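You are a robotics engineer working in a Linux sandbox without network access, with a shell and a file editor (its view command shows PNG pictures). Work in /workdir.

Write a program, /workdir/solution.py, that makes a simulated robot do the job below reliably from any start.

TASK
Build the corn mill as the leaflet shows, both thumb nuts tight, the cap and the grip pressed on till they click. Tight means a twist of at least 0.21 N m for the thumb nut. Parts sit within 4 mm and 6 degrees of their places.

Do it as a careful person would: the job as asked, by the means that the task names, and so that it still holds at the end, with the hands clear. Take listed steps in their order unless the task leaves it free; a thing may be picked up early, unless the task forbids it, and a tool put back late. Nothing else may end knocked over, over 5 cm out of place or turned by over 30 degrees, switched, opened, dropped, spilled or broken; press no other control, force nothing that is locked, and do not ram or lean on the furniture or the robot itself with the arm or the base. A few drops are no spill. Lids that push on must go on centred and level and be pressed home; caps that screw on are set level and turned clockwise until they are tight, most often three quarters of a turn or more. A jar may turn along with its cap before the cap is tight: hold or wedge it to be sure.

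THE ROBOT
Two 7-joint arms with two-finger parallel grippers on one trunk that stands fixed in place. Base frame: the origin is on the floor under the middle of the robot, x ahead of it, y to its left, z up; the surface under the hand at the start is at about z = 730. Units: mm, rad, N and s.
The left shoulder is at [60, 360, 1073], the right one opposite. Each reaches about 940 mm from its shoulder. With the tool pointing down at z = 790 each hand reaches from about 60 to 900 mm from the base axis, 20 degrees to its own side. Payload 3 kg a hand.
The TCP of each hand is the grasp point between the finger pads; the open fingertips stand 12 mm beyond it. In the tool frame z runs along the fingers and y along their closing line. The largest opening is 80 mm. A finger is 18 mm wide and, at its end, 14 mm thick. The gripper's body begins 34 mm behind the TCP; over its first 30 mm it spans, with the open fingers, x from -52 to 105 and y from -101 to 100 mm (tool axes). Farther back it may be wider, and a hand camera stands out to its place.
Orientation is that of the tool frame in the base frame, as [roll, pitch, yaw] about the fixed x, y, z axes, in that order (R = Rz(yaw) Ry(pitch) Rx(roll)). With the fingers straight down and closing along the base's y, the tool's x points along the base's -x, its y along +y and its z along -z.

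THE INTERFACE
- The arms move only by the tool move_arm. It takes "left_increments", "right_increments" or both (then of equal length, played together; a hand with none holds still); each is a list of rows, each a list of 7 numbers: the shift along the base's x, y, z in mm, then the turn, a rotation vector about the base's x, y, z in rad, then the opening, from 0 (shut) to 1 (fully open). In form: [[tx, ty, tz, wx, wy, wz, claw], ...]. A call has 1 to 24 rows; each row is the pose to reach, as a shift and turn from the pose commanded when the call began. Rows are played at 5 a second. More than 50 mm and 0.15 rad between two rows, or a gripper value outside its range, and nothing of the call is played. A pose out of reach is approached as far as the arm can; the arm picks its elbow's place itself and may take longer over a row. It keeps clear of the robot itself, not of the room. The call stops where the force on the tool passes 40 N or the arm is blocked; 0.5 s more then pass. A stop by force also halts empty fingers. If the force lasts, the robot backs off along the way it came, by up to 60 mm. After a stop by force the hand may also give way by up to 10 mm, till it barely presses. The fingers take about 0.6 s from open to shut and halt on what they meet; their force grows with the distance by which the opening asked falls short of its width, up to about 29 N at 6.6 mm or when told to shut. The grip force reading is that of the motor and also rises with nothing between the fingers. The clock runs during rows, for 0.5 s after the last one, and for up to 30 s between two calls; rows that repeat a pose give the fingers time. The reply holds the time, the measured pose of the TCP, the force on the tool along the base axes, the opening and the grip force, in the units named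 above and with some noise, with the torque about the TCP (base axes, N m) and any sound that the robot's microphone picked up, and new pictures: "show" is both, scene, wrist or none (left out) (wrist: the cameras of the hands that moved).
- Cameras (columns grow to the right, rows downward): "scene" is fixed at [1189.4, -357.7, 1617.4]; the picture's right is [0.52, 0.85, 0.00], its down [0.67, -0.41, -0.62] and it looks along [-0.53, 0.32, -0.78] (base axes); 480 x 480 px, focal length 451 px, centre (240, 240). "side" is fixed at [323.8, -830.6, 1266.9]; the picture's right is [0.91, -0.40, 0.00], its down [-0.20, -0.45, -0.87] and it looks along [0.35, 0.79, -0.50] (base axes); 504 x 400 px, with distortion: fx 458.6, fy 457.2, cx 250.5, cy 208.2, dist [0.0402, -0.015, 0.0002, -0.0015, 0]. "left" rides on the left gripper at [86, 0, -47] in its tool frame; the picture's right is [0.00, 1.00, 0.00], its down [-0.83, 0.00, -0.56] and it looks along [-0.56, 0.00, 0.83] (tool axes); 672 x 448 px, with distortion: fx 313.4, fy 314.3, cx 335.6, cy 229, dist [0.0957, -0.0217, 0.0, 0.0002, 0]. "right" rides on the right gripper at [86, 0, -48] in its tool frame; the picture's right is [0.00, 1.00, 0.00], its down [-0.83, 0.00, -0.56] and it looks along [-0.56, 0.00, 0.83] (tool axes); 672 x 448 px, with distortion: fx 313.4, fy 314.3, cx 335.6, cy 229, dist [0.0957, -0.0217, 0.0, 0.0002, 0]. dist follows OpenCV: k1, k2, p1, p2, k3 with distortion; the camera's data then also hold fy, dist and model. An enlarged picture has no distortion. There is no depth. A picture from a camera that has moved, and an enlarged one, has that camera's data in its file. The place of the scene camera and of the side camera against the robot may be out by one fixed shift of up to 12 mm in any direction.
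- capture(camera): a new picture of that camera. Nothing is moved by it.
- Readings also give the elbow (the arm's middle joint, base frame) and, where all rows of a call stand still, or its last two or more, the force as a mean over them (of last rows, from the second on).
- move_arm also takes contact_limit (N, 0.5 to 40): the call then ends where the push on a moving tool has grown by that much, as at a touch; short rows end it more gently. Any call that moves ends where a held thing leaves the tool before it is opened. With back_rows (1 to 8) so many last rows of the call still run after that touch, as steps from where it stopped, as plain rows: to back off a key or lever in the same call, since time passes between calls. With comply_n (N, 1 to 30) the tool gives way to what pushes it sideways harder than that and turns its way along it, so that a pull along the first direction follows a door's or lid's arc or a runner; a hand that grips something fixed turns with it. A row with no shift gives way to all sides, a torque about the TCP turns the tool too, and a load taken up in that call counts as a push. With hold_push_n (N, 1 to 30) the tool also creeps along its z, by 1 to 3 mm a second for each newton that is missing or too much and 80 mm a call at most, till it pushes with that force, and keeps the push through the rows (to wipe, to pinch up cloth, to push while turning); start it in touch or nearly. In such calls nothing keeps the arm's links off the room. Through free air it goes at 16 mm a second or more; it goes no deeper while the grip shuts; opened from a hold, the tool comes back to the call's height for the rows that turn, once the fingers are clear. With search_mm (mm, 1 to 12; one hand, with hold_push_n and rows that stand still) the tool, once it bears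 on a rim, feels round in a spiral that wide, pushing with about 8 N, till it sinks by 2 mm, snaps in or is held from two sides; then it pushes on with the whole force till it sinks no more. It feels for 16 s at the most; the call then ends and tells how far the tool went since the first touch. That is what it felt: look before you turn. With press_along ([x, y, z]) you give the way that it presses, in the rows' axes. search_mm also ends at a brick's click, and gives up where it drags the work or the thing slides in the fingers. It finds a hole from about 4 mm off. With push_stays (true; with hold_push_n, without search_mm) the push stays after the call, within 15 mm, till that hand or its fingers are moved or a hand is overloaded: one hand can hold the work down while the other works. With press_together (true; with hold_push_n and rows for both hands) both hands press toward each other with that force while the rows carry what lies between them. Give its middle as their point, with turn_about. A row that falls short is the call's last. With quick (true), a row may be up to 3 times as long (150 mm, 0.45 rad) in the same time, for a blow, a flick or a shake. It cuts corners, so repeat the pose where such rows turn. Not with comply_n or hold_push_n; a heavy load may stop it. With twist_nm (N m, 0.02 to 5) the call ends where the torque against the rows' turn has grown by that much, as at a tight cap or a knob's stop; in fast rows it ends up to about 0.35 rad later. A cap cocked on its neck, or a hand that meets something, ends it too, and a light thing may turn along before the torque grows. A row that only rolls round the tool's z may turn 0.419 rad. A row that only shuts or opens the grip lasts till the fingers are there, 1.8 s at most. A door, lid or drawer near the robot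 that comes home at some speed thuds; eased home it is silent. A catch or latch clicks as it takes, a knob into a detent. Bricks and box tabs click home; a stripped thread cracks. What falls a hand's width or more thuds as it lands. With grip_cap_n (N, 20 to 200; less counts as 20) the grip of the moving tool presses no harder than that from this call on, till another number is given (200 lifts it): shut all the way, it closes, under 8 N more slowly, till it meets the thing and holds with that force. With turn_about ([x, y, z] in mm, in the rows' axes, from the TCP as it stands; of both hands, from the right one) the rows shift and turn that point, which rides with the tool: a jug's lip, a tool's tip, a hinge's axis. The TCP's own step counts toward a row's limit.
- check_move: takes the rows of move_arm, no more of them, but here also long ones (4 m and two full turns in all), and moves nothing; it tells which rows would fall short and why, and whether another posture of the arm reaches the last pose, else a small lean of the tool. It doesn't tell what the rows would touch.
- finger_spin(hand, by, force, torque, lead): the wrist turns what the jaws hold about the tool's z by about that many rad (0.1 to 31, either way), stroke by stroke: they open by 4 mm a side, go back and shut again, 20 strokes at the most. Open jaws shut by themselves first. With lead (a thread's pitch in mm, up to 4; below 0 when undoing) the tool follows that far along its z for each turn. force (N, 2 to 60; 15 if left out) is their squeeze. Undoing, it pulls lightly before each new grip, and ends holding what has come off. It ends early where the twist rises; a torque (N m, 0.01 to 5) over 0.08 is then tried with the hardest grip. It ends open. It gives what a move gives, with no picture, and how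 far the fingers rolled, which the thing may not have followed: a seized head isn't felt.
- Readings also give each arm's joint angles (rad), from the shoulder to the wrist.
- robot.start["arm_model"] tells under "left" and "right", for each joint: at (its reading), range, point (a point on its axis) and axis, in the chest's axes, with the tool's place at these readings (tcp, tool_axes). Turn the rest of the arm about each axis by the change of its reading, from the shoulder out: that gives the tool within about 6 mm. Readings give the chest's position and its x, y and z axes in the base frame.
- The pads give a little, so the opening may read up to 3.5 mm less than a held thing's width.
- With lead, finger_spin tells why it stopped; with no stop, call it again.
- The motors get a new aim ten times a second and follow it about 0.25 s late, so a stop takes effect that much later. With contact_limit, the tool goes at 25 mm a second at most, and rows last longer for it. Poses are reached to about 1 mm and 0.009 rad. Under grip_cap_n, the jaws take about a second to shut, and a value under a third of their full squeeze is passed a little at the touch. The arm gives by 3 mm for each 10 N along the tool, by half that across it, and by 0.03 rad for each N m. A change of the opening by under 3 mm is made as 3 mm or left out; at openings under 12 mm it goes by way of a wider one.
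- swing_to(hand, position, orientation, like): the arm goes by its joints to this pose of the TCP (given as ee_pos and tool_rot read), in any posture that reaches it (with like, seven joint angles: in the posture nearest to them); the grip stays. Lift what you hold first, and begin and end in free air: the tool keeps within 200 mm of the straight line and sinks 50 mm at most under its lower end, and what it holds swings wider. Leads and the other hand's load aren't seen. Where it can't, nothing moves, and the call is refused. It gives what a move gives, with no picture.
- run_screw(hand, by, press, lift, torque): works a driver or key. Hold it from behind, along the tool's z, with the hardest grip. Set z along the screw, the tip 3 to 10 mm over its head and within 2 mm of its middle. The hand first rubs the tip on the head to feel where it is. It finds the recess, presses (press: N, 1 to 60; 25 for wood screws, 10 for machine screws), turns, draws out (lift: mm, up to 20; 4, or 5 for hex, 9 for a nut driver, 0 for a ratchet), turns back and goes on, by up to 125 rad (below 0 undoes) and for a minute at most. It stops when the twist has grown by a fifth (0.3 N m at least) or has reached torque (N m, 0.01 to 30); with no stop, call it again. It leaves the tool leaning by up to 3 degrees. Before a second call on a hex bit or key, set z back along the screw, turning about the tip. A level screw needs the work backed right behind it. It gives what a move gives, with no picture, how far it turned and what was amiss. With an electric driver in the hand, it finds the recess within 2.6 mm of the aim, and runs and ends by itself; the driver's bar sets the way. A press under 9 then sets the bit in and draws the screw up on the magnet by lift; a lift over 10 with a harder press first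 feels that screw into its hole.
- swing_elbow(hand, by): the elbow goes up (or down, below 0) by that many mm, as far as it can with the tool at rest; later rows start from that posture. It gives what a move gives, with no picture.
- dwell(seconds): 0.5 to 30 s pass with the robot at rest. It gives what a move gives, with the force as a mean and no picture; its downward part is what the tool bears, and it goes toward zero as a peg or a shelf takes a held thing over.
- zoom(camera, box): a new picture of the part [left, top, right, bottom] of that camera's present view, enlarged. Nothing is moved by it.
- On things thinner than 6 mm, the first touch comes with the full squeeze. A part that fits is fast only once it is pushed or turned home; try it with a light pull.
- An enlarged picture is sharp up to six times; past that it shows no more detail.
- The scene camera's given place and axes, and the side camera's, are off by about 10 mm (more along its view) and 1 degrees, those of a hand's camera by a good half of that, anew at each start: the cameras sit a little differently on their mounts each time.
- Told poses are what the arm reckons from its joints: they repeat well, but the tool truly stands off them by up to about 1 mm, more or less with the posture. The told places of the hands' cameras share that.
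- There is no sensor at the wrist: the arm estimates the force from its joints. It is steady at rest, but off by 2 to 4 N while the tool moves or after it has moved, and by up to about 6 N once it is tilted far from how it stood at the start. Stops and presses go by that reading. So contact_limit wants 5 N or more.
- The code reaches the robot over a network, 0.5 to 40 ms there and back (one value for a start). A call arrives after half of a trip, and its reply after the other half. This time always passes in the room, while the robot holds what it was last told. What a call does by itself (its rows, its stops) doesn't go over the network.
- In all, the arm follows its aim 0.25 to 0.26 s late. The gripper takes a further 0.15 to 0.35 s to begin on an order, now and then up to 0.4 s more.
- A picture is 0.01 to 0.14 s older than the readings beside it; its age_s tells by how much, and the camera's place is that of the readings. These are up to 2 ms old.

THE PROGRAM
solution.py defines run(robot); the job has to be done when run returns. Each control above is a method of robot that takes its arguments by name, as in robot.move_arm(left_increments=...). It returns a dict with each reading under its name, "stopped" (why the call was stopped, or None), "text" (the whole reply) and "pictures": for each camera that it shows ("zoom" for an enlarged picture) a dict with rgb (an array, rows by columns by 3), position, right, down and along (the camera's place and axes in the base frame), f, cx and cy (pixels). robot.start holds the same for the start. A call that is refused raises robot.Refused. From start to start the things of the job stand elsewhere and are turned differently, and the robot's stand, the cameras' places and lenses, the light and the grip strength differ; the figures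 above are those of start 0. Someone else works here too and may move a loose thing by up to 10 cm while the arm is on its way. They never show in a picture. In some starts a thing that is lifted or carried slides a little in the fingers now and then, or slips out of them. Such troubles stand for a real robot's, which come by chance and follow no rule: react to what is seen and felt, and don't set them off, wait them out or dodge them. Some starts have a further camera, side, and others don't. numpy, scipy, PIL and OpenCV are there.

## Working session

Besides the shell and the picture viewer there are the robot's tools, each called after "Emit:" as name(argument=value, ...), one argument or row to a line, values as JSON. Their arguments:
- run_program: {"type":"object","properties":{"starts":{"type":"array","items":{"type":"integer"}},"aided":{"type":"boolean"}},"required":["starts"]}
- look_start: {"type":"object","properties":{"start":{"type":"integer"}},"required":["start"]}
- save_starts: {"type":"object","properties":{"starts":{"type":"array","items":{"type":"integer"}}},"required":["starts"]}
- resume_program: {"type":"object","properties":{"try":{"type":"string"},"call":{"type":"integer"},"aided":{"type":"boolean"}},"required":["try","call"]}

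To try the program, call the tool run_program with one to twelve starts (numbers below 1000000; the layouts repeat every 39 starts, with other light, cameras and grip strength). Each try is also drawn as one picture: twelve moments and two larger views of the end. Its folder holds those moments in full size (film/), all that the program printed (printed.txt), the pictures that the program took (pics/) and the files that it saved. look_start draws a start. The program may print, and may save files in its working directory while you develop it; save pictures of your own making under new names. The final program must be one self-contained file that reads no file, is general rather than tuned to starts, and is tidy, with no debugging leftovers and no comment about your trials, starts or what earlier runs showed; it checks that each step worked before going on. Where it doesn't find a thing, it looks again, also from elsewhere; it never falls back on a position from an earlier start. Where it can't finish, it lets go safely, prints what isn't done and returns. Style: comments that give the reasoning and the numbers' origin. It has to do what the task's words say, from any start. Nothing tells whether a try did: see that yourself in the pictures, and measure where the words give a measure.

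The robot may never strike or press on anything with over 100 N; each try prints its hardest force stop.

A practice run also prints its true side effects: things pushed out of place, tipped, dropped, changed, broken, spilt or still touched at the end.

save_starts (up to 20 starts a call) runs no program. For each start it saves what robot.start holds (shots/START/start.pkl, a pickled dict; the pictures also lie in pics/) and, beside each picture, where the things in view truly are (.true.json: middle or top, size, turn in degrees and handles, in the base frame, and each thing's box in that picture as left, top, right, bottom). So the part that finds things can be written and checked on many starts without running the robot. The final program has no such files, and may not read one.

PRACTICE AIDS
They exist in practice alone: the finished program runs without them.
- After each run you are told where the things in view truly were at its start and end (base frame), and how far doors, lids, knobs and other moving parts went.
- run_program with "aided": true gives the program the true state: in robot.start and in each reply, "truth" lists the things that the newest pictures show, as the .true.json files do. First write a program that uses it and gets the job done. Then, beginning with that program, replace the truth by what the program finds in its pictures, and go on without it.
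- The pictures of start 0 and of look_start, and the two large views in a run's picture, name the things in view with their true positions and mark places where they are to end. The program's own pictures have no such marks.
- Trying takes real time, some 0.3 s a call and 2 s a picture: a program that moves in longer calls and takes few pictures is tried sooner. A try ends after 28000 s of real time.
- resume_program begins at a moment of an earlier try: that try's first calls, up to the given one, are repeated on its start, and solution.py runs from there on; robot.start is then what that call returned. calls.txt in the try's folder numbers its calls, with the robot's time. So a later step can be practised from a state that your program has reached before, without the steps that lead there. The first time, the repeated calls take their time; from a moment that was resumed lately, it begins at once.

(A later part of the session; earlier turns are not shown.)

```bash
cd /workdir && cat src/g_world.py src/h_plan.py
```

```text
# ----------------------------------------------------------------------------------------------
# The work place: finding things on it
# ----------------------------------------------------------------------------------------------

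LEAFLET_WIDTH, LEAFLET_LENGTH = 420.0, 300.0
FLAT = (5, 5, 2, 1e-3, 1e-3, 0.2)  # the spread of a pose that stands level
SMALL = ("nut", "bush", "cap", "grip")
# The paint to look for, and the height at which it shows over the part's foot.
MARKS = {"base": ("green", 14), "bridge": ("green", 16), "runner": ("green", 34), "bed": ("stone", 18),
         "bush": ("red", 6), "crank": ("green", 10), "nut": ("brass", 8), "grip": ("wood", 12), "cap": ("black", 8)}


def kind(name):
    return name.rstrip("12")


def shape_of(name):
    return SHAPES[kind(name)]


def fit_leaflet(places):
    """The leaflet as a slab: the plane, leaning back, that holds most of the matched features."""
    places = places[(places[:, 2] > BOARD_Z + 25) & (places[:, 2] < 1020) & (places[:, 0] > 700)]
    best, chance = [], np.random.default_rng(0)
    for _ in range(400 if len(places) > 20 else 0):
        a, b, c = places[chance.choice(len(places), 3, replace=False)]
        normal = unit(np.cross(b - a, c - a))
        near = places[abs((places - a) @ normal) < 3]
        if 0.2 < abs(normal[2]) < 0.8 and len(near) > len(best):
            best = near
    if len(best) < 20:
        return None
    middle = best.mean(0)
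    normal = np.linalg.svd(best - middle, full_matrices=False)[2][2]
    normal *= np.sign(normal[2])
    level = unit(np.cross(UP, normal))
    rising = np.cross(normal, level)
    T = pose(middle - rising * (middle[2] - TABLE_Z) / rising[2], np.c_[level, rising, normal])
    # Only a part of its width may have been seen: the slab covers every place that it can then have.
    low, high = np.percentile((best - middle) @ level, (1, 99))
    sides = min(low, high + 15 - LEAFLET_WIDTH), max(high, low - 15 + LEAFLET_WIDTH)
    return Shape(Box("paper", sides, (0, LEAFLET_LENGTH), (-260, 0))), T  # solid to the back, with its stand


class World:
    """The last known poses of the board, the leaflet and the parts."""

    def __init__(self):
        self.board = None
        self.fixtures = []  # (shape, pose) of the leaflet and the shaft's socket
        self.poses = {}
        self.built = ["base"]

    def things(self, *but):
        return [(shape_of(name), T) for name, T in self.poses.items() if name not in but] + self.fixtures

    def move_mill(self, T):
        """Puts the base at T, and with it all that is built."""
        change = T @ inv(self.poses["base"])
        for name in self.built:
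            self.poses[name] = change @ self.poses[name]

    def ground(self, points):
        """The height of the board or the table under the points."""
        if self.board is None:
            return np.full(len(points), BOARD_Z)
        over = (abs(apply(inv(self.board), points)[:, :2]) < BOARD.solids[0].high[:2]).all(1)
        return np.where(over, BOARD_Z, TABLE_Z)

    @staticmethod
    def room(points, things):
        """The distances of the points from each of the things, as far as these are near enough to matter."""
        distances = np.full((len(things), len(points)), 200.0)
        for row, (shape, T) in zip(distances, things):
            near = np.linalg.norm(points - apply(T, shape.middle), axis=1) < shape.radius + 100
            row[near] = shape.distance(apply(inv(T), points[near]))
        return distances

    def resting(self, shape, R, xy):
        """The pose of a shape that is let down over a place till it touches."""
        T = pose(np.r_[xy[:2], 0] - R @ shape.middle, R)
        points = apply(T, shape.hull)
        return shifted(T, UP * (self.ground(points) - points[:, 2]).max())

    def stood(self, name, T):
        """A measured pose, made level if it nearly is: a part on flat ground stands exactly upright."""
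        if name == "shaft" or tilt(T) > 4:
            return T
        return turned(T, rot_between(T[:3, 2], UP), apply(T, shape_of(name).middle))

    def patches(self, name, views, count):
        """The places, seen from above, that look most like a part's painted outline: (xy, heading)."""
        shape, (colour, height) = shape_of(name), MARKS[kind(name)]
        x, y = np.meshgrid(np.arange(280, 1040, 2.0), np.arange(-640, 720, 2.0), indexing="ij")
        grid = np.stack([x, y, 0 * x + BOARD_Z + height], -1)
        total, seen = np.zeros(x.shape), np.zeros(x.shape)
        for view in views:
            pixels = view.project(grid)
            shown = view.shows(pixels, view.free & view.uncovered(self.things(name)))
            total += view.paint(colour, pixels) * shown
            seen += shown
        painted = (total / (seen + 0.3)).astype(np.float32)
        if self.board is not None:
            painted *= abs(y - self.board[1, 3]) < TABLE_HALF
        half, scores = int(shape.radius / 2) + 7, []
        headings = [0.0] if shape.round else np.arange(0, 2 * np.pi if name == "crank" else np.pi, np.pi / 24)
        for turn in headings:
            inner = np.zeros((2 * half + 1,) * 2, np.uint8)
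            for solid in shape.solids:
                outline = ((solid.hull - shape.middle) @ rot_z(turn).T)[:, 1::-1] / 2 + half
                if solid.colour == colour:
                    cv2.fillConvexPoly(inner, cv2.convexHull(np.round(outline).astype(np.int32)), 1)
            outer = cv2.dilate(inner, np.ones((13, 13))) - cv2.dilate(inner, np.ones((5, 5)))
            scores.append(cv2.filter2D(painted, -1, inner / inner.sum() - 0.7 * outer / outer.sum()))
        best, turns = np.max(scores, axis=0), np.argmax(scores, axis=0)
        peaks = np.argwhere((best == ndimage.maximum_filter(best, 15)) & (best > max(0.1, 0.4 * best.max())))
        peaks = sorted(map(tuple, peaks), key=lambda cell: -best[cell])[:count]
        return [(grid[cell][:2], headings[turns[cell]]) for cell in peaks]

    def outlines(self, name, views, count):
        """The places where the edges of a bare steel part, which has no paint to go by, show best."""
        shape, others, found = shape_of(name), self.things(name), []
        for x, y in itertools.product(range(-240, 241, 120), range(-480, 481, 120)):
            xy = apply(self.board, (x, y, 0))
            shifts = square(60, 3.0)
            shifts = shifts[self.room(xy + shifts + 8 * UP, others).min(0) > shape.hull[:, 0].max() / 2]
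            leans = [np.zeros(3)] if len(shifts) else []
            if leans and name == "hopper":  # it may hang over an edge of the board, and then leans outward
                leans += [0.33 * np.cross(UP, out) for out in np.r_[np.eye(3)[:2], -np.eye(3)[:2]]
                          if abs(out[:2] @ (x, y) - abs(out[:2]) @ BOARD.solids[0].high[:2]) < 90]
            for lean in leans:
                T = pose(np.r_[xy[:2], BOARD_Z + shape.middle[2] - 9 * np.linalg.norm(lean)], rot(lean)) @ pose(-shape.middle)
                found.append(slide(shape, T, views, others, shifts))
        found.sort(key=lambda pair: -pair[1])
        return [(apply(T, shape.middle)[:2], 0.0) for T, _ in found[:count]]

    def attitudes(self, name, turn):
        """The ways in which a part may lie, in groups, the usual first."""
        def tipped(angle, count):
            return [rot(rot_z(2 * np.pi * k / count)[0] * angle) @ rot_z(turn) for k in range(count)]
        yield [rot_z(turn)]
        if name not in ("base", "bridge", "shaft"):
            yield tipped(0.28, 8)
        if kind(name) in SMALL:
            yield tipped(np.pi / 2, 16) + tipped(0.9, 12) + tipped(np.pi, 1)

    def lie(self, name, xy, turn, views, enough, near=9):
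        """The pose of a loose part near a place that fits the pictures best, and its quality."""
        shape, others, best = shape_of(name), self.things(name), (None, -1.0)
        for group in self.attitudes(name, turn):
            starts = [self.resting(shape, R, xy) for R in group]
            if name == "bridge":  # it lies on two rests, 8 mm high
                starts += [shifted(T, 8 * UP) for T in starts]
            starts = sorted((slide(shape, T, views, others, square(near, 1.5)) for T in starts), key=lambda pair: -pair[1])
            spread = FLAT if len(group) == 1 and name != "shaft" else (5, 5, 3, 0.2, 0.2, 0.2)
            found = best_fit(shape, [T for T, _ in starts[:4]], views, others, reach=4.0, spread=spread)
            # A tilted pose has more freedom to fit, so it has to fit clearly better.
            best = found if found[1] > best[1] + 0.04 else best
            if best[1] > enough:
                break
        return best

    def find(self, name, views):
        """Looks for a loose part anywhere in the pictures and notes its pose. Returns the fit's quality."""
        places = (self.patches if kind(name) in MARKS else self.outlines)(name, views, 3)
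        best = (None, 0.0)
        for xy, turn in places:
            best = max(best, self.lie(name, xy, turn, views, 0.55), key=lambda pair: pair[1])
            if best[1] > 0.55:
                break
        if best[1] > 0.25:
            self.poses[name] = best[0]
        return best[1]

    def confirm(self, name, views):
        """Forgets a loose part unless the pictures still show it at its place."""
        shape, T = shape_of(name), self.poses[name]
        if best_fit(shape, [T], views, self.things(name), spread=(2, 2, 1, 0.02, 0.02, 0.03))[1] < 0.45:
            del self.poses[name]

    def follow_mill(self, views):
        """Finds the mill again within 11 cm and 30 degrees of its last place. Returns the fit's quality."""
        shape, old, found = SHAPES["base"], self.poses["base"], []
        for turn in np.radians(np.arange(-30, 31, 5)):
            self.move_mill(old @ pose(R=rot_z(turn)))
            found.append(slide(shape, self.poses["base"], views, self.things("base"), square(111, 3.0)))
        self.move_mill(max(found, key=lambda pair: pair[1])[0])
        T, seen = best_fit(shape, [self.poses["base"]], views, self.things("base"), reach=4.0, spread=(5, 5, 0.3, 1e-4, 1e-4, 0.1))
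        self.move_mill(T if seen > 0.35 else old)
        return seen

    def find_board(self, views):
        """The board lies square to the robot or nearly, with the mill base near its middle."""
        T = pose(np.r_[self.poses["base"][:2, 3], BOARD_Z])
        T, _ = slide(BOARD, T, views, self.things(), square(120, 3.0))
        self.board = fit(BOARD, T, views, self.things(), reach=8.0, spread=(20, 20, 1, 1e-3, 1e-3, 0.1))


# ----------------------------------------------------------------------------------------------
# Planning: how to hold a part and which way to go, clear of everything that was seen
# ----------------------------------------------------------------------------------------------

# Where each part is pinched: the width there, the distance of that place from the part's axis (the
# pan and the hopper are too wide for the jaws and are taken by the wall), and how far down the
# fingertips go. Those of the bridge stay high, since the shaft comes up through it toward the palm.
PINCH = {"pan": (3, 79.5, 10), "bed": (26, 0, 24), "runner": (54, 0, 24), "hopper": (2, 62, 44.2),
         "shaft": (12, 0, 116), "bridge": (32, 0, 3), "nut": (28.6, 0, 4), "bush": (31, 0, 9.5),
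         "crank": (29, 0, 3), "cap": (24, 0, 4), "grip": (24, 0, 20)}
SPARE = 22.0  # by how much the jaws open wider than the part
ROOM = 18.0  # the clearance wanted on the way
CEILING = 1110.0

Plan = collections.namedtuple("Plan", "cost arm grasp pick place")


def grasps(name, pitch):
    """The tool's poses in the part's frame, pitched about the closing line."""
    _, offset, tips = PINCH[kind(name)]
    # The pad's middle, 4 mm beyond the TCP, lies on the part; its lowest corner is at the height of tips.
    middle = (0, offset, tips + 8 * np.cos(pitch) + 9 * abs(np.sin(pitch)))
    turns = (0, np.pi) if offset or name == "crank" else (0,)
    return [pose(middle, tool_axes(turn) @ rot((0, pitch, 0))) @ pose((0, 0, -4)) for turn in turns]


def spins(name, T, count=24):
    """The poses in which a part looks the same as in T."""
    if name == "crank":
        return [T]
    if name == "bridge":
        return [T, T @ pose(R=rot_z(np.pi))]
    steepest = np.arctan2(T[2, 1], T[2, 0])  # starting from here, one of them has a level closing line
    return [T @ pose(R=rot_z(steepest + 2 * np.pi * k / count)) for k in range(count)]


def nearest_spin(name, T, like):
    """Of the poses in which a part looks the same as in T, the one that is most like another."""
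    if shape_of(name).round:
        return pose(T[:3, 3], rot_between(like[:3, 2], T[:3, 2]) @ like[:3, :3])
    return max(spins(name, T), key=lambda spin: spin[:3, 0] @ like[:3, 0])


def backed(T, distance):
    return T @ pose((0, 0, -distance))


def raised(T, height):
    return shifted(T, UP * max(height - T[2, 3], 0))


def finger_points(gap):
    points = FINGER_POINTS + (0, gap / 2, 0)
    return np.vstack([points, points * (-1, -1, 1)])


class Planner:
    def __init__(self, world, arms, margin=0.3):
        self.world, self.arms, self.margin = world, arms, margin

    def gaps(self, arm, points, *but, radii=0.0):
        """The least distance of the points from each thing, the parked hand, the ground and the room's sides."""
        world = self.world
        things = world.things(*but) + [(HAND, other.home) for other in self.arms if other is not arm]
        side = points[:, 1] - world.board[1, 3]
        counter = np.maximum(TABLE_HALF + 20 + side, points[:, 2] - COUNTER_Z)
        rows = np.vstack([world.room(points, things), points[:, 2] - world.ground(points), TABLE_HALF + 8 - side, counter])
        return (rows - radii).min(1)

    def link_gaps(self, arm, q, *but):
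        """The same for the elbow, the forearm and the wrist, as balls."""
        _, joints, axes = arm.forward(q)
        balls = np.r_[np.linspace(joints[3], joints[4], 6), [joints[5] + s * 45 * axes[5] for s in (-1, 1)]]
        return self.gaps(arm, balls, *but, radii=np.r_[90, 75, 65, 60, 60, 60, 60, 60])

    def cost(self, arm, name, part, grasp, way):
        """How tight it is for the open hand to come to a part along a way; infinite where it cannot."""
        T = part @ grasp
        if T[2, 2] > -0.4:  # more than 66 degrees from straight down
            return np.inf
        hand, fingers = apply(T, HAND_POINTS), apply(T, finger_points(PINCH[kind(name)][0] + SPARE))
        own = shape_of(name).distance(apply(inv(part), hand)).min()
        # The fingers' place is known best, so a millimetre counts double for them.
        gaps = np.r_[own, self.gaps(arm, np.r_[hand, hand + 40 * way], name) - 2,
                     2 * self.gaps(arm, np.r_[fingers, fingers + 20 * way], name)]
        q = arm.solve(T) if gaps.min() > (0.3 if way is UP else self.margin) else None
        if q is None or arm.solve(shifted(T, 50 * way)) is None:
            return np.inf
        links = self.link_gaps(arm, q, name)
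        if links.min() < 5:
            return np.inf
        twist = wrap(yaw_and_lean(T[:3, :3])[0] - arm.azimuth(T[:3, 3]))
        return np.exp(-gaps / 7).sum() + np.exp(-links / 20).sum() + 0.03 * twist ** 2

    def best_spin(self, arm, name, T, grasp, placing):
        options = [(self.cost(arm, name, part, grasp, UP if placing else -(part @ grasp)[:3, 2]), part)
                   for part in spins(name, T)]
        return min(options, key=lambda option: option[0])

    def plan(self, name, T, goal):
        """The arm and the grasp that suit a part both at T and at its goal, or None."""
        best = None
        walled = PINCH[kind(name)][1] > 0
        for pitch in np.radians([0] if walled and tilt(T) < 10 else [0, 12, -12, 24, -24, 36, -36, 45, -45, 54, -54]):
            for arm in sorted(self.arms, key=lambda arm: -arm.sign * T[1, 3]):
                for grasp in grasps(name, pitch):
                    # An upright tool and the arm on the part's side are preferred.
                    cost = 1.5 * abs(pitch) + max(0, -arm.sign * (T[1, 3] - goal[1, 3])) / 200
                    if best and cost + 0.3 > best.cost:
                        continue
                    picking, pick = self.best_spin(arm, name, T, grasp, False)
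                    if picking < np.inf:
                        placing, place = self.best_spin(arm, name, goal, grasp, True)
                        if cost + picking + placing < (best.cost if best else np.inf):
                            best = Plan(cost + picking + placing, arm, grasp, pick, place)
        return best

    def spots(self, name, R):
        """Free places for a part in an attitude, on the table in front of the board; the best first."""
        world, shape, found = self.world, shape_of(name), []
        for x, y in itertools.product((-215, -250, -285), range(-300, 301, 50)):
            T = world.resting(shape, R, apply(world.board, (x, y, 0)))
            room = world.room(apply(T, shape.hull), world.things(name)).min()
            if room > 30 and T[0, 3] > 370:  # nearer to the trunk the arms are cramped
                far = np.linalg.norm(T[:2, 3] - world.poses[name][:2, 3])
                found.append((far / 5 - min(room, 90), T))
        return [T for _, T in sorted(found, key=lambda pair: pair[0])]

    def room(self, arm, T):
        """The clearance of a hand at a pose, with what it holds."""
        points = [HAND_POINTS, finger_points(arm.opening or arm.gap)]
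        if arm.held:
            points.append(apply(arm.hold, np.r_[shape_of(arm.held).hull, shape_of(arm.held).skin]))
        points = apply(T, np.vstack(points))
        # Any loose part may have been moved into the way unseen; the hopper is 50 mm high.
        return min(self.gaps(arm, points, arm.held).min(), points[:, 2].min() - BOARD_Z - 40)

    def clear(self, arm, T):
        """The lowest pose over T that has room, or else the one that has most."""
        best = (-np.inf, T)
        for height in np.arange(T[2, 3], max(CEILING, T[2, 3] + 1), 12.0):
            room = self.room(arm, raised(T, height))
            if room > best[0] + 1:
                best = (room, raised(T, height))
            if room > ROOM:
                break
        return best[1]

    def route(self, arm, goal):
        """Poses to go through: straight up till the hand is clear, across as low as can be, straight down."""
        start, end = self.clear(arm, arm.T), self.clear(arm, goal)
        wanted = min(ROOM, self.room(arm, start), self.room(arm, end)) - 2
        best = (-np.inf, None)
        for height in [0, *np.arange(min(start[2, 3], end[2, 3]) + 40, CEILING, 40.0)]:
            A, B = raised(start, height), raised(end, height)
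            # Near the wall or the leaflet the hand may have to turn elsewhere than all along the way.
            inner = np.r_[0.5 * (A + B)[:2, 3] * (0.9, 0.7), max(A[2, 3], B[2, 3])]
            for via in ([], [pose(inner, A[:3, :3]), pose(inner, B[:3, :3])]):
                way = [A, *via, B]
                poses = [T for P, Q in zip(way, way[1:]) for T in arm.line(P, Q, 25.0)]
                room = min(self.room(arm, T) for T in poses)
                if room > best[0] + 1:
                    best = (room, way)
                if room > wanted:
                    return [*way, goal]
        return [*best[1], goal]
```

```bash
cd /workdir && cat src/i_build.py
```

```text
# ----------------------------------------------------------------------------------------------
# Getting about and looking
# ----------------------------------------------------------------------------------------------

# Coloured and large things first: what is found is then left out of the search for the rest.
SEARCH_ORDER = ("bridge", "bed", "runner", "crank", "bush", "nut1", "nut2", "grip", "cap", "pan", "hopper", "shaft")
# The left hand's poses for a survey (x, y, z, yaw, forward pitch); the right hand's mirror them.
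SURVEY = [(560, 330, 1090, 0.0, 0.3), (620, 300, 1070, 0.15, 0.0), (560, 170, 1060, 0.8, 0.15),
          (600, 330, 1050, -0.9, 0.1), (600, 60, 1080, 0.0, 0.35), (560, 90, 1050, -0.15, -0.25)]
# From one survey to the next the poses are shifted by these, to see past whatever hid a part.
SURVEY_SHIFTS = [(0, 0, 0), (70, -40, -20), (-90, -20, -10)]


class Observer:
    """Moves the hands about in free air and keeps the world up to date."""

    def __init__(self, robot):
        self.robot = robot
        self.arms = [Arm(robot, "left"), Arm(robot, "right")]
        self.world = World()
        self.planner = Planner(self.world, self.arms)

    def go(self, arm, *goals, **options):
        stopped = arm.move(*goals, **options)
        if stopped:
            raise Trouble(stopped)

    def settle(self, arm, T):
        """Corrects the pose if it is off by more than the half millimetre by which the joints stick."""
        for _ in range(2):
            if np.linalg.norm((arm.p - T[:3, 3]) * (1, 1, 0.5)) > 0.8 or np.linalg.norm(arm.T[:3, 2] - T[:3, 2]) > 0.009:
                self.go(arm, T, rest=1)

    def follow(self, arm, *goals):
        """Goes through the goals, halting to raise the elbow before it strays or the arm nears the wall."""
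        def strays(q):
            near = self.world.board is not None and self.planner.link_gaps(arm, q, arm.held).min() < 10
            return arm.elbow_offset(q) > (35 if near else 70)

        poses = arm.path(*goals)
        while poses:
            count = next((k for k, q in enumerate(arm.postures(poses)) if k > 1 and strays(q)), len(poses))
            self.go(arm, *poses[:count], rest=int(count == len(poses)))
            poses = poses[count:]
            if poses:
                arm.raise_elbow()

    def park(self, arm):
        if np.linalg.norm(arm.p - arm.home[:3, 3]) > 20:
            self.follow(arm, *(self.planner.route(arm, arm.home) if self.world.board is not None else [arm.home]))
            if abs(arm.q[2]) > 0.25 and not arm.held:
                arm.straighten()

    def travel(self, arm, goal):
        """Takes a hand to a pose by a free way, with the other one parked, and lets it come to rest."""
        for other in self.arms:
            if other is not arm:
                self.park(other)
        self.follow(arm, *self.planner.route(arm, goal))

    def pictures(self, arm, shift):
        """One hand's pictures of its half of the work place."""
        for each in self.arms:
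            self.park(each)
        views = [arm.capture()]
        for *place, yaw, pitch in SURVEY:
            axes = rot_z(arm.sign * yaw) @ rot((0, pitch, 0)) @ DOWN
            self.follow(arm, pose(np.add(place, shift) * (1, arm.sign, 1), axes))
            views.append(arm.capture())
        return views

    def first_look(self, shift):
        """Calibrates both cameras roughly and finds the base, the board and the leaflet. Returns the pictures."""
        world, views, places = self.world, [], []
        for arm in self.arms:
            arm.mount = np.eye(4)
            own = self.pictures(arm, shift)
            arm.mount, features = calibrate(own)
            arm.white = white_of(own)
            for view in own:
                view.set_mount(arm.mount)
                view.white = arm.white
            views += own
            places.append(features)
        leaflet = fit_leaflet(np.vstack(places))
        world.fixtures = [leaflet] if leaflet else []
        if leaflet and world.find("base", views) > 0.4:
            world.poses["base"] = pose(np.r_[world.poses["base"][:2, 3], BOARD_Z], rot_z(heading(world.poses["base"])))
            world.find_board(views)
        return views

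    def survey(self, wanted):
        """Looks over the whole work place, from new places each time, till the wanted parts are found."""
        world = self.world
        for shift in SURVEY_SHIFTS:
            if world.board is None:
                views = self.first_look(shift)
                if world.board is None:
                    continue
            else:
                views = [view for arm in self.arms if not arm.held for view in self.pictures(arm, shift)]
                world.follow_mill(views)
            loose = [name for name in SEARCH_ORDER if name not in world.built + [arm.held for arm in self.arms]]
            for name in loose:
                if name in world.poses:
                    world.confirm(name, views)
            for name in loose:
                if name not in world.poses:
                    world.find(name, views)
            if all(name in world.poses for name in wanted):
                return
        raise Trouble("not found: " + ", ".join(name for name in wanted if name not in world.poses))

    def calibrate_on_base(self, arm):
        """Corrects the camera's mount with the base as its target, seen from four sides."""
        world, views = self.world, []
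        over = world.poses["base"][:3, 3] + UP * (STUD_TOP + 50)
        for turn in (0.9, -0.3, -1.5, -2.7):
            self.travel(arm, pose(over, tool_axes(arm.azimuth(over) + arm.sign * turn)))
            views.append(arm.capture())
        T, seen = best_fit(SHAPES["base"], [world.poses["base"]], views, world.things("base"), reach=4.0,
                           spread=(5, 5, 0.01, 1e-4, 1e-4, 0.1), remount=True)
        if seen < 0.6:
            raise Trouble("the base is not where it was")
        world.poses["base"], arm.mount = T, views[0].mount

    def find_front(self):
        """Turns the base's pose so that -y is its lettered side, the one that faces the reader in the leaflet."""
        world, arm = self.world, self.arms[1]
        base = world.poses["base"] @ pose(R=rot_z(np.pi * (world.poses["base"][0, 1] < 0)))
        self.travel(arm, base @ pose((0, -170, 150), rot_z(np.pi / 2) @ rot((0, 0.2, 0)) @ DOWN))
        x, z = np.meshgrid(np.arange(-112, 112, 0.5), np.arange(6.0, 13.0))
        side = apply(base, np.stack([x, 0 * x - 60, z], -1))
        view = arm.zoom(side.reshape(-1, 3), 5.0)
        shade = np.log(sample(view.smooth, view.project(side))[..., 0] + 10)
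        pattern = abs(shade - cv2.GaussianBlur(shade, (25, 1), 6))
        shown = visible(view, side.reshape(-1, 3), world.things("base")).reshape(x.shape)
        # The letters fill the middle 120 mm of that side; the rest of it is plain.
        letters, plain = (pattern[shown & where] for where in (abs(x) < 55, abs(x) > 68))
        away = min(len(letters), len(plain)) > 100 and np.median(letters) < 2 * np.median(plain)
        world.poses["base"] = base @ pose(R=rot_z(np.pi * away))

    def look_at(self, arm, shape, starts, hiding, margin=8.0, **options):
        """Fits a shape, expected at one of the starts, to an enlarged picture: its pose and the quality."""
        view = arm.zoom(np.vstack([apply(T, shape.hull) for T in starts]), margin)
        return best_fit(shape, starts, [view], hiding, **options)

    def hiding(self, arm, *but, tool=None):
        """What may hide a thing from an arm's camera, the part in its fingers included."""
        held = [(shape_of(arm.held), (arm.T if tool is None else tool) @ arm.hold)] if arm.held else []
        return self.world.things(arm.held, *but) + held

    def look_at_loose(self, arm, name):
        """Measures a loose part from close by, whichever way it lies."""
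        world, shape, T = self.world, shape_of(name), self.world.poses[name]
        view, others = arm.zoom(apply(T, shape.hull), 15.0), world.things(name)
        found = best_fit(shape, [T], [view], others, reach=5.0, spread=(4, 4, 2, 0.1, 0.1, 0.1))
        if found[1] < GOOD:
            again = world.lie(name, apply(T, shape.middle), heading(T), [view], GOOD)
            found = again if again[1] > found[1] + 0.04 else found
        if found[1] < SEEN:
            del world.poses[name]
            raise Trouble(f"the {name} is not where it was")
        world.poses[name] = world.stood(name, found[0])

    def look_in_hand(self, arm):
        """Measures how the part sits in the fingers. It may have slid down or swung about the closing
        line; the many-sided walls also turn as the pads close on them."""
        name, axes = arm.held, arm.T[:3, :3]
        T, pinch = arm.T @ arm.hold, apply(arm.T, (0, 0, 6))
        twists = np.arange(-4, 5) * {"pan": 0.035, "hopper": 0.035, "crank": 0.07}.get(name, 0)
        changes = sorted(set(itertools.product((0, 4, 8), (0, -0.12, 0.12, -0.24, 0.24), twists)),
                         key=lambda change: np.abs(change) @ (0.02, 1, 0.5))
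        starts = [shifted(turned(T, rot(swing * axes[:, 1]) @ rot(twist * T[:3, 2]), pinch), -drop * UP)
                  for drop, swing, twist in changes]
        view = arm.zoom(apply(T, shape_of(name).hull), 12.0)
        T, seen = best_fit(shape_of(name), starts, [view], [], spread=(2, 1.5, 3, 0.04, 0.1, 0.08), axes=axes,
                           pivot=apply(inv(T), pinch))
        if seen < SEEN:
            raise Trouble(f"the {name} is not seen in the fingers")
        arm.hold = inv(arm.T) @ T


# ----------------------------------------------------------------------------------------------
# Building the mill
# ----------------------------------------------------------------------------------------------

# The leaflet's steps. For each part: what takes it, and the heights of its foot over the foot of
# the base where it first meets that, where the fingers let go of it, and where it is home.
# The bridge is let go early, since the shaft would meet the palm; the nuts stop on their threads,
# the cap and the grip on their catches.
Step = collections.namedtuple("Step", "onto first free home")
STEPS = {"pan": Step("peg", 40, 18, 18), "bed": Step("peg", 52, 40, 40), "runner": Step("bed", 82, 62, 62),
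         "hopper": Step("runner", 104, 84, 84), "shaft": Step("bed", 82, 52, 52), "bridge": Step("posts", 162, 147, 140),
         "nut1": Step("post", 162, 157, 150), "nut2": Step("post", 162, 157, 150), "bush": Step("shaft", 193, 141, 141),
         "crank": Step("shaft", 193, 160, 160), "cap": Step("shaft", 193, 184, 180), "grip": Step("crank", 200, 176, 172)}
# How far each of those may be from where it was last seen (mm, rad), about its foot.
PLAY = {"shaft": (0.5, 0.5, 0.3, 0.02, 0.02, 1e-4), "crank": (1, 1, 0.5, 0.02, 0.02, 0.1), "posts": (1, 1, 0.3, 1e-4, 1e-4, 0.005)}
PITCH = 1.25  # of the studs' thread, M8
TIGHT = 0.25  # N m: a fifth over what the task asks
TOUCH = 7.0  # N: well over the 2 to 4 N by which the force reading wanders
TRIES = 5


class Builder(Observer):
    def seat(self, name, height=None):
        """The pose that a part has in the mill, at home or at another height."""
        x, y, turn = {"nut1": (-STUD_X, 0, 0), "nut2": (STUD_X, 0, 0), "crank": (0, 0, -np.pi / 2),
                      "grip": (0, -PIN_X, 0)}.get(name, (0, 0, 0))
        return self.world.poses["base"] @ pose((x, y, height or STEPS[name].home), rot_z(turn))

    def goal(self, name):
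        return self.seat(name, STEPS[name].free)

    def height(self, T):
        return T[2, 3] - self.world.poses["base"][2, 3]

    # Taking a part and letting it go

    def sighting(self, name, part, tool):
        """A pose with the tool's axes from which the camera sees all of the part."""
        shape = shape_of(name)
        along = apply(inv(tool), apply(part, shape.middle))[2]
        return backed(tool, max(40.0, 55 + 0.6 * min(shape.radius, 85) - along))

    def pick(self, name, goal):
        """Takes a part in a way that suits its goal. Returns the plan."""
        world, width = self.world, PINCH[kind(name)][0]
        for _ in range(3):
            plan = self.planner.plan(name, world.poses[name], goal)
            if not plan:
                raise Trouble(f"there is no room to take the {name}")
            arm = plan.arm
            arm.opening = width + SPARE
            self.travel(arm, self.sighting(name, plan.pick, plan.pick @ plan.grasp))
            self.look_at_loose(arm, name)
            tool = nearest_spin(name, world.poses[name], plan.pick) @ plan.grasp
            change = inv(plan.pick @ plan.grasp) @ tool
            if np.linalg.norm(change[:3, 3]) < 8 and np.linalg.norm(rotvec(change[:3, :3])) < 0.08:
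                break
        else:
            raise Trouble(f"the {name} looks different each time")
        if arm.move(backed(tool, 30), tool, contact_limit=10, rest=1) and np.linalg.norm(arm.p - tool[:3, 3]) > 2.5:
            raise Trouble(f"the hand met something on its way to the {name}")
        self.settle(arm, tool)
        arm.set_opening(0)
        if not max(width - 4.5, 0.5) < arm.gap < width + 2.5:
            raise Trouble(f"the fingers closed to {arm.gap:.1f} mm on the {name}")
        arm.held, arm.hold = name, inv(plan.grasp)
        del world.poses[name]
        self.go(arm, shifted(arm.T, 35 * UP), step=15.0)
        return plan

    def release(self, arm):
        """Opens the fingers and draws the hand up till its camera sees the part."""
        name, T = arm.held, arm.T @ arm.hold
        self.world.poses[name], arm.held = T, None
        arm.set_opening(PINCH[kind(name)][0] + SPARE)
        self.go(arm, raised(arm.T, self.sighting(name, T, arm.T)[2, 3]), step=25.0, rest=1)

    def set_down(self, arm, spot):
        self.travel(arm, shifted(spot, 25 * UP) @ inv(arm.hold))
        self.look_in_hand(arm)
        tool = nearest_spin(arm.held, spot, arm.T @ arm.hold) @ inv(arm.hold)
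        self.go(arm, shifted(tool, 12 * UP), rest=1)
        arm.move(shifted(tool, -3 * UP), contact_limit=TOUCH)
        self.release(arm)

    def plan_in_turn(self, name, T):
        """The plan for a part at T as it will be when the parts before it are in the mill."""
        later = copy.copy(self.world)
        later.poses = dict(later.poses, **{part: self.seat(part) for part in itertools.takewhile(name.__ne__, STEPS)})
        return Planner(later, self.arms, margin=5.0).plan(name, T, self.goal(name))

    def make_reachable(self, name):
        """Lays a part aside if it could not be built in from where it is when its turn comes."""
        if self.plan_in_turn(name, self.world.poses[name]):
            return
        for spot in self.planner.spots(name, rot_z(np.pi / 2))[:8]:
            if self.plan_in_turn(name, spot) and self.planner.plan(name, self.world.poses[name], spot):
                plan = self.pick(name, spot)
                self.set_down(plan.arm, plan.place)
                return

    # Putting it in

    def receiver(self, name):
        """The shape and the pose of what takes a part."""
        onto = STEPS[name].onto
        foot = shifted(self.seat(name), -UP * STEPS[name].home)
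        return SHAPES[onto], self.world.poses.get(onto, foot)

    def lookout(self, arm, tool):
        """The free pose near tool from which the camera sees most of the receiver, past the held part."""
        onto, best = STEPS[arm.held].onto, (-1.0, None)
        shape, T = self.receiver(arm.held)
        for x, y in itertools.product((0, -25, -50), (0, -45, 45)):
            P = self.planner.clear(arm, shifted(tool, tool[:3, :3] @ (x, y, 0) * (1, 1, 0)))
            lens = arm.lens_at(P)
            shown = len(model_edges(lens, shape, T, self.hiding(arm, onto, "base", tool=P))[0])
            merit = shown / len(shape.edges(apply(inv(T), lens.eye))[0]) * (1 - np.linalg.norm(P[:3, 3] - tool[:3, 3]) / 350)
            if merit > best[0] and arm.solve(P) is not None:
                best = (merit, P)
        return best[1]

    def look_at_mill(self, arm):
        """Measures the base, then the receiver. Returns the pose in which the held part meets it."""
        world, name = self.world, arm.held
        onto = STEPS[name].onto
        T, seen = self.look_at(arm, SHAPES["base"], [world.poses["base"]], self.hiding(arm, "base"),
                               spread=(1.5, 1.5, 0.5, 1e-4, 1e-4, 0.01))
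        if seen > SEEN:
            world.move_mill(T)
        shape, T = self.receiver(name)
        T, seen = self.look_at(arm, shape, [T], self.hiding(arm, onto, "base"), pivot=np.zeros(3),
                               spread=PLAY.get(onto, (1, 1, 0.3, 1e-3, 1e-3, 1e-4)))
        if seen < SEEN:
            raise Trouble("the mill is not where it was")
        if onto in world.poses:
            world.poses[onto] = T
        entry = self.seat(name, STEPS[name].first)
        entry[:2, 3] = apply(T, (PIN_X * (onto == "crank"), 0, entry[2, 3] - T[2, 3]))[:2]
        if name == "bridge":
            entry[:3, :3] = T[:3, :3]
        return entry

    def lower(self, arm, entry):
        """Brings the held part over its entry and lets it down till it touches."""
        name, step = arm.held, STEPS[arm.held]
        entry = nearest_spin(name, entry, arm.T @ arm.hold)
        tool = entry @ inv(arm.hold)
        self.go(arm, raised(tool, arm.p[2]), shifted(tool, 18 * UP), step=30.0)
        self.go(arm, shifted(tool, 8 * UP), rest=1)
        self.settle(arm, shifted(tool, 8 * UP))
        way = [shifted(tool, (step.free - step.first - 3 * (name != "bridge")) * UP)]
        if name == "bush":  # the shaft leans till the bush takes it along to the middle of the bridge
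            across = (self.world.poses["bridge"] - entry)[:3, 3] * (1, 1, 0)
            way = [shifted(tool, -12 * UP), shifted(tool, across - 30 * UP), shifted(way[0], across)]
        arm.move(*way, contact_limit=TOUCH)

    def is_down(self, arm):
        """Tells whether the held part is as deep as it should be; it may have slid in the fingers."""
        def short():
            return self.height(arm.T @ arm.hold) - STEPS[arm.held].free

        if abs(short()) > 2:
            self.look_in_hand(arm)
        return short() < 2

    def insert(self, arm, place):
        name = arm.held
        for _ in range(3):
            over = shifted(nearest_spin(name, self.goal(name), place), UP * (STEPS[name].first - STEPS[name].free + 15))
            self.travel(arm, self.lookout(arm, over @ inv(arm.hold)))
            self.look_in_hand(arm)
            self.lower(arm, self.look_at_mill(arm))
            if self.is_down(arm):
                return
            if not PINCH[kind(name)][1]:  # a part that is held by its wall would give way under the push
                arm.play([arm.T] * 3, hold_push_n=10, search_mm=3, press_along=[0, 0, -1])
                if self.is_down(arm):
                    return
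        raise Trouble(f"the {name} does not go on")

    def measure_in_mill(self, arm, name):
        """Measures a part that was let go in the mill, at whatever height it has stuck. Returns its height."""
        world, step = self.world, STEPS[name]
        T = pose(world.poses[name][:3, 3], rot_z(heading(world.poses[name])))
        expected = min(self.height(T), step.free) if name != "bridge" else step.home
        heights = sorted(np.arange(step.home, step.first + 1, 3.0), key=lambda height: abs(height - expected))
        starts = [shifted(T, UP * (height - self.height(T))) for height in heights]
        T, seen = self.look_at(arm, shape_of(name), starts, world.things(name), spread=(2, 2, 3, 0.015, 0.015, 0.05))
        if seen < SEEN:
            raise Trouble(f"the {name} is not seen in its place")
        world.poses[name] = T
        return self.height(T)

    def come_over(self, arm, name, height):
        """Brings the upright tool down on a part's axis, till the TCP is so high over its foot."""
        tool = pose(apply(self.world.poses[name], (0, 0, height)), tool_axes(yaw_and_lean(arm.T[:3, :3])[0]))
        self.follow(arm, raised(tool, max(arm.p[2], tool[2, 3] + 30)), shifted(tool, 30 * UP))
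        return arm.move(tool, contact_limit=TOUCH, rest=1)

    def run_down(self, arm, name):
        """Turns a nut down to the bridge with long strokes of the wrist, and a little further."""
        stroke, wide = 4.5, PINCH["nut"][0] + 8  # the last joint's range is 5.7 rad
        to_go = (self.height(self.world.poses[name]) - STEPS[name].home) / PITCH * 2 * np.pi + 3
        end = arm.azimuth(arm.p) + arm.sign * arm.limits[6].mean() - stroke / 2
        turn = max(arm.wrist_yaw(yaw_and_lean(arm.T[:3, :3])[0], arm.p) - end, 0)
        while True:
            arm.roll(-turn, 0)
            to_go -= turn
            if to_go <= 0:
                break
            sink = min(turn, max(to_go + turn - 3, 0)) * PITCH / (2 * np.pi)
            turn = min(stroke, to_go + 1)
            arm.roll(turn, wide, sink)
        arm.set_opening(wide)

    def tighten(self, arm, name):
        for _ in range(3):
            if self.come_over(arm, name, 16):
                raise Trouble(f"the hand met something on its way to the {name}")
            self.run_down(arm, name)
            if self.measure_in_mill(arm, name) < STEPS[name].home + 1.5:
                reply = arm.read(self.robot.finger_spin(hand=arm.side, by=2, force=60, torque=TIGHT, lead=PITCH))
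                arm.opening = arm.gap
                if "torque asked for" in reply["text"]:
                    return
        raise Trouble(f"the {name} does not get tight")

    def press(self, arm, name):
        """Presses the cap or the grip home with the shut fingertips. A push fit takes up to 24 N."""
        for force in (26, 30):
            arm.set_opening(0)
            self.come_over(arm, name, shape_of(name).hull[:, 2].max() + 8)
            reply = arm.play([arm.T] * 8, hold_push_n=force)
            self.go(arm, shifted(arm.T, 30 * UP), step=15.0)
            arm.set_opening(45)
            if self.measure_in_mill(arm, name) < STEPS[name].home + 1.5:
                return
        raise Trouble(f"the {name} does not click home")

    def build_in(self, name):
        plan = self.pick(name, self.goal(name))
        arm = plan.arm
        self.insert(arm, plan.place)
        self.release(arm)
        height = self.measure_in_mill(arm, name)
        if kind(name) == "nut":
            self.tighten(arm, name)
        elif name in ("cap", "grip"):
            self.press(arm, name)
        elif height > STEPS[name].home + 2.5:
            raise Trouble(f"the {name} is not home")
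        self.world.built.append(name)

    def build(self):
        self.survey(["base", *STEPS])
        self.world.fixtures.append((SOCKET, self.world.poses["shaft"]))
        for arm in self.arms:
            self.calibrate_on_base(arm)
        self.find_front()
        for name in STEPS:
            self.make_reachable(name)
        self.steps()

    def steps(self):
        for name in STEPS:
            if name not in self.world.built:
                self.build_in(name)
        for arm in self.arms:
            self.park(arm)


def run(robot):
    Builder(robot).build()
```

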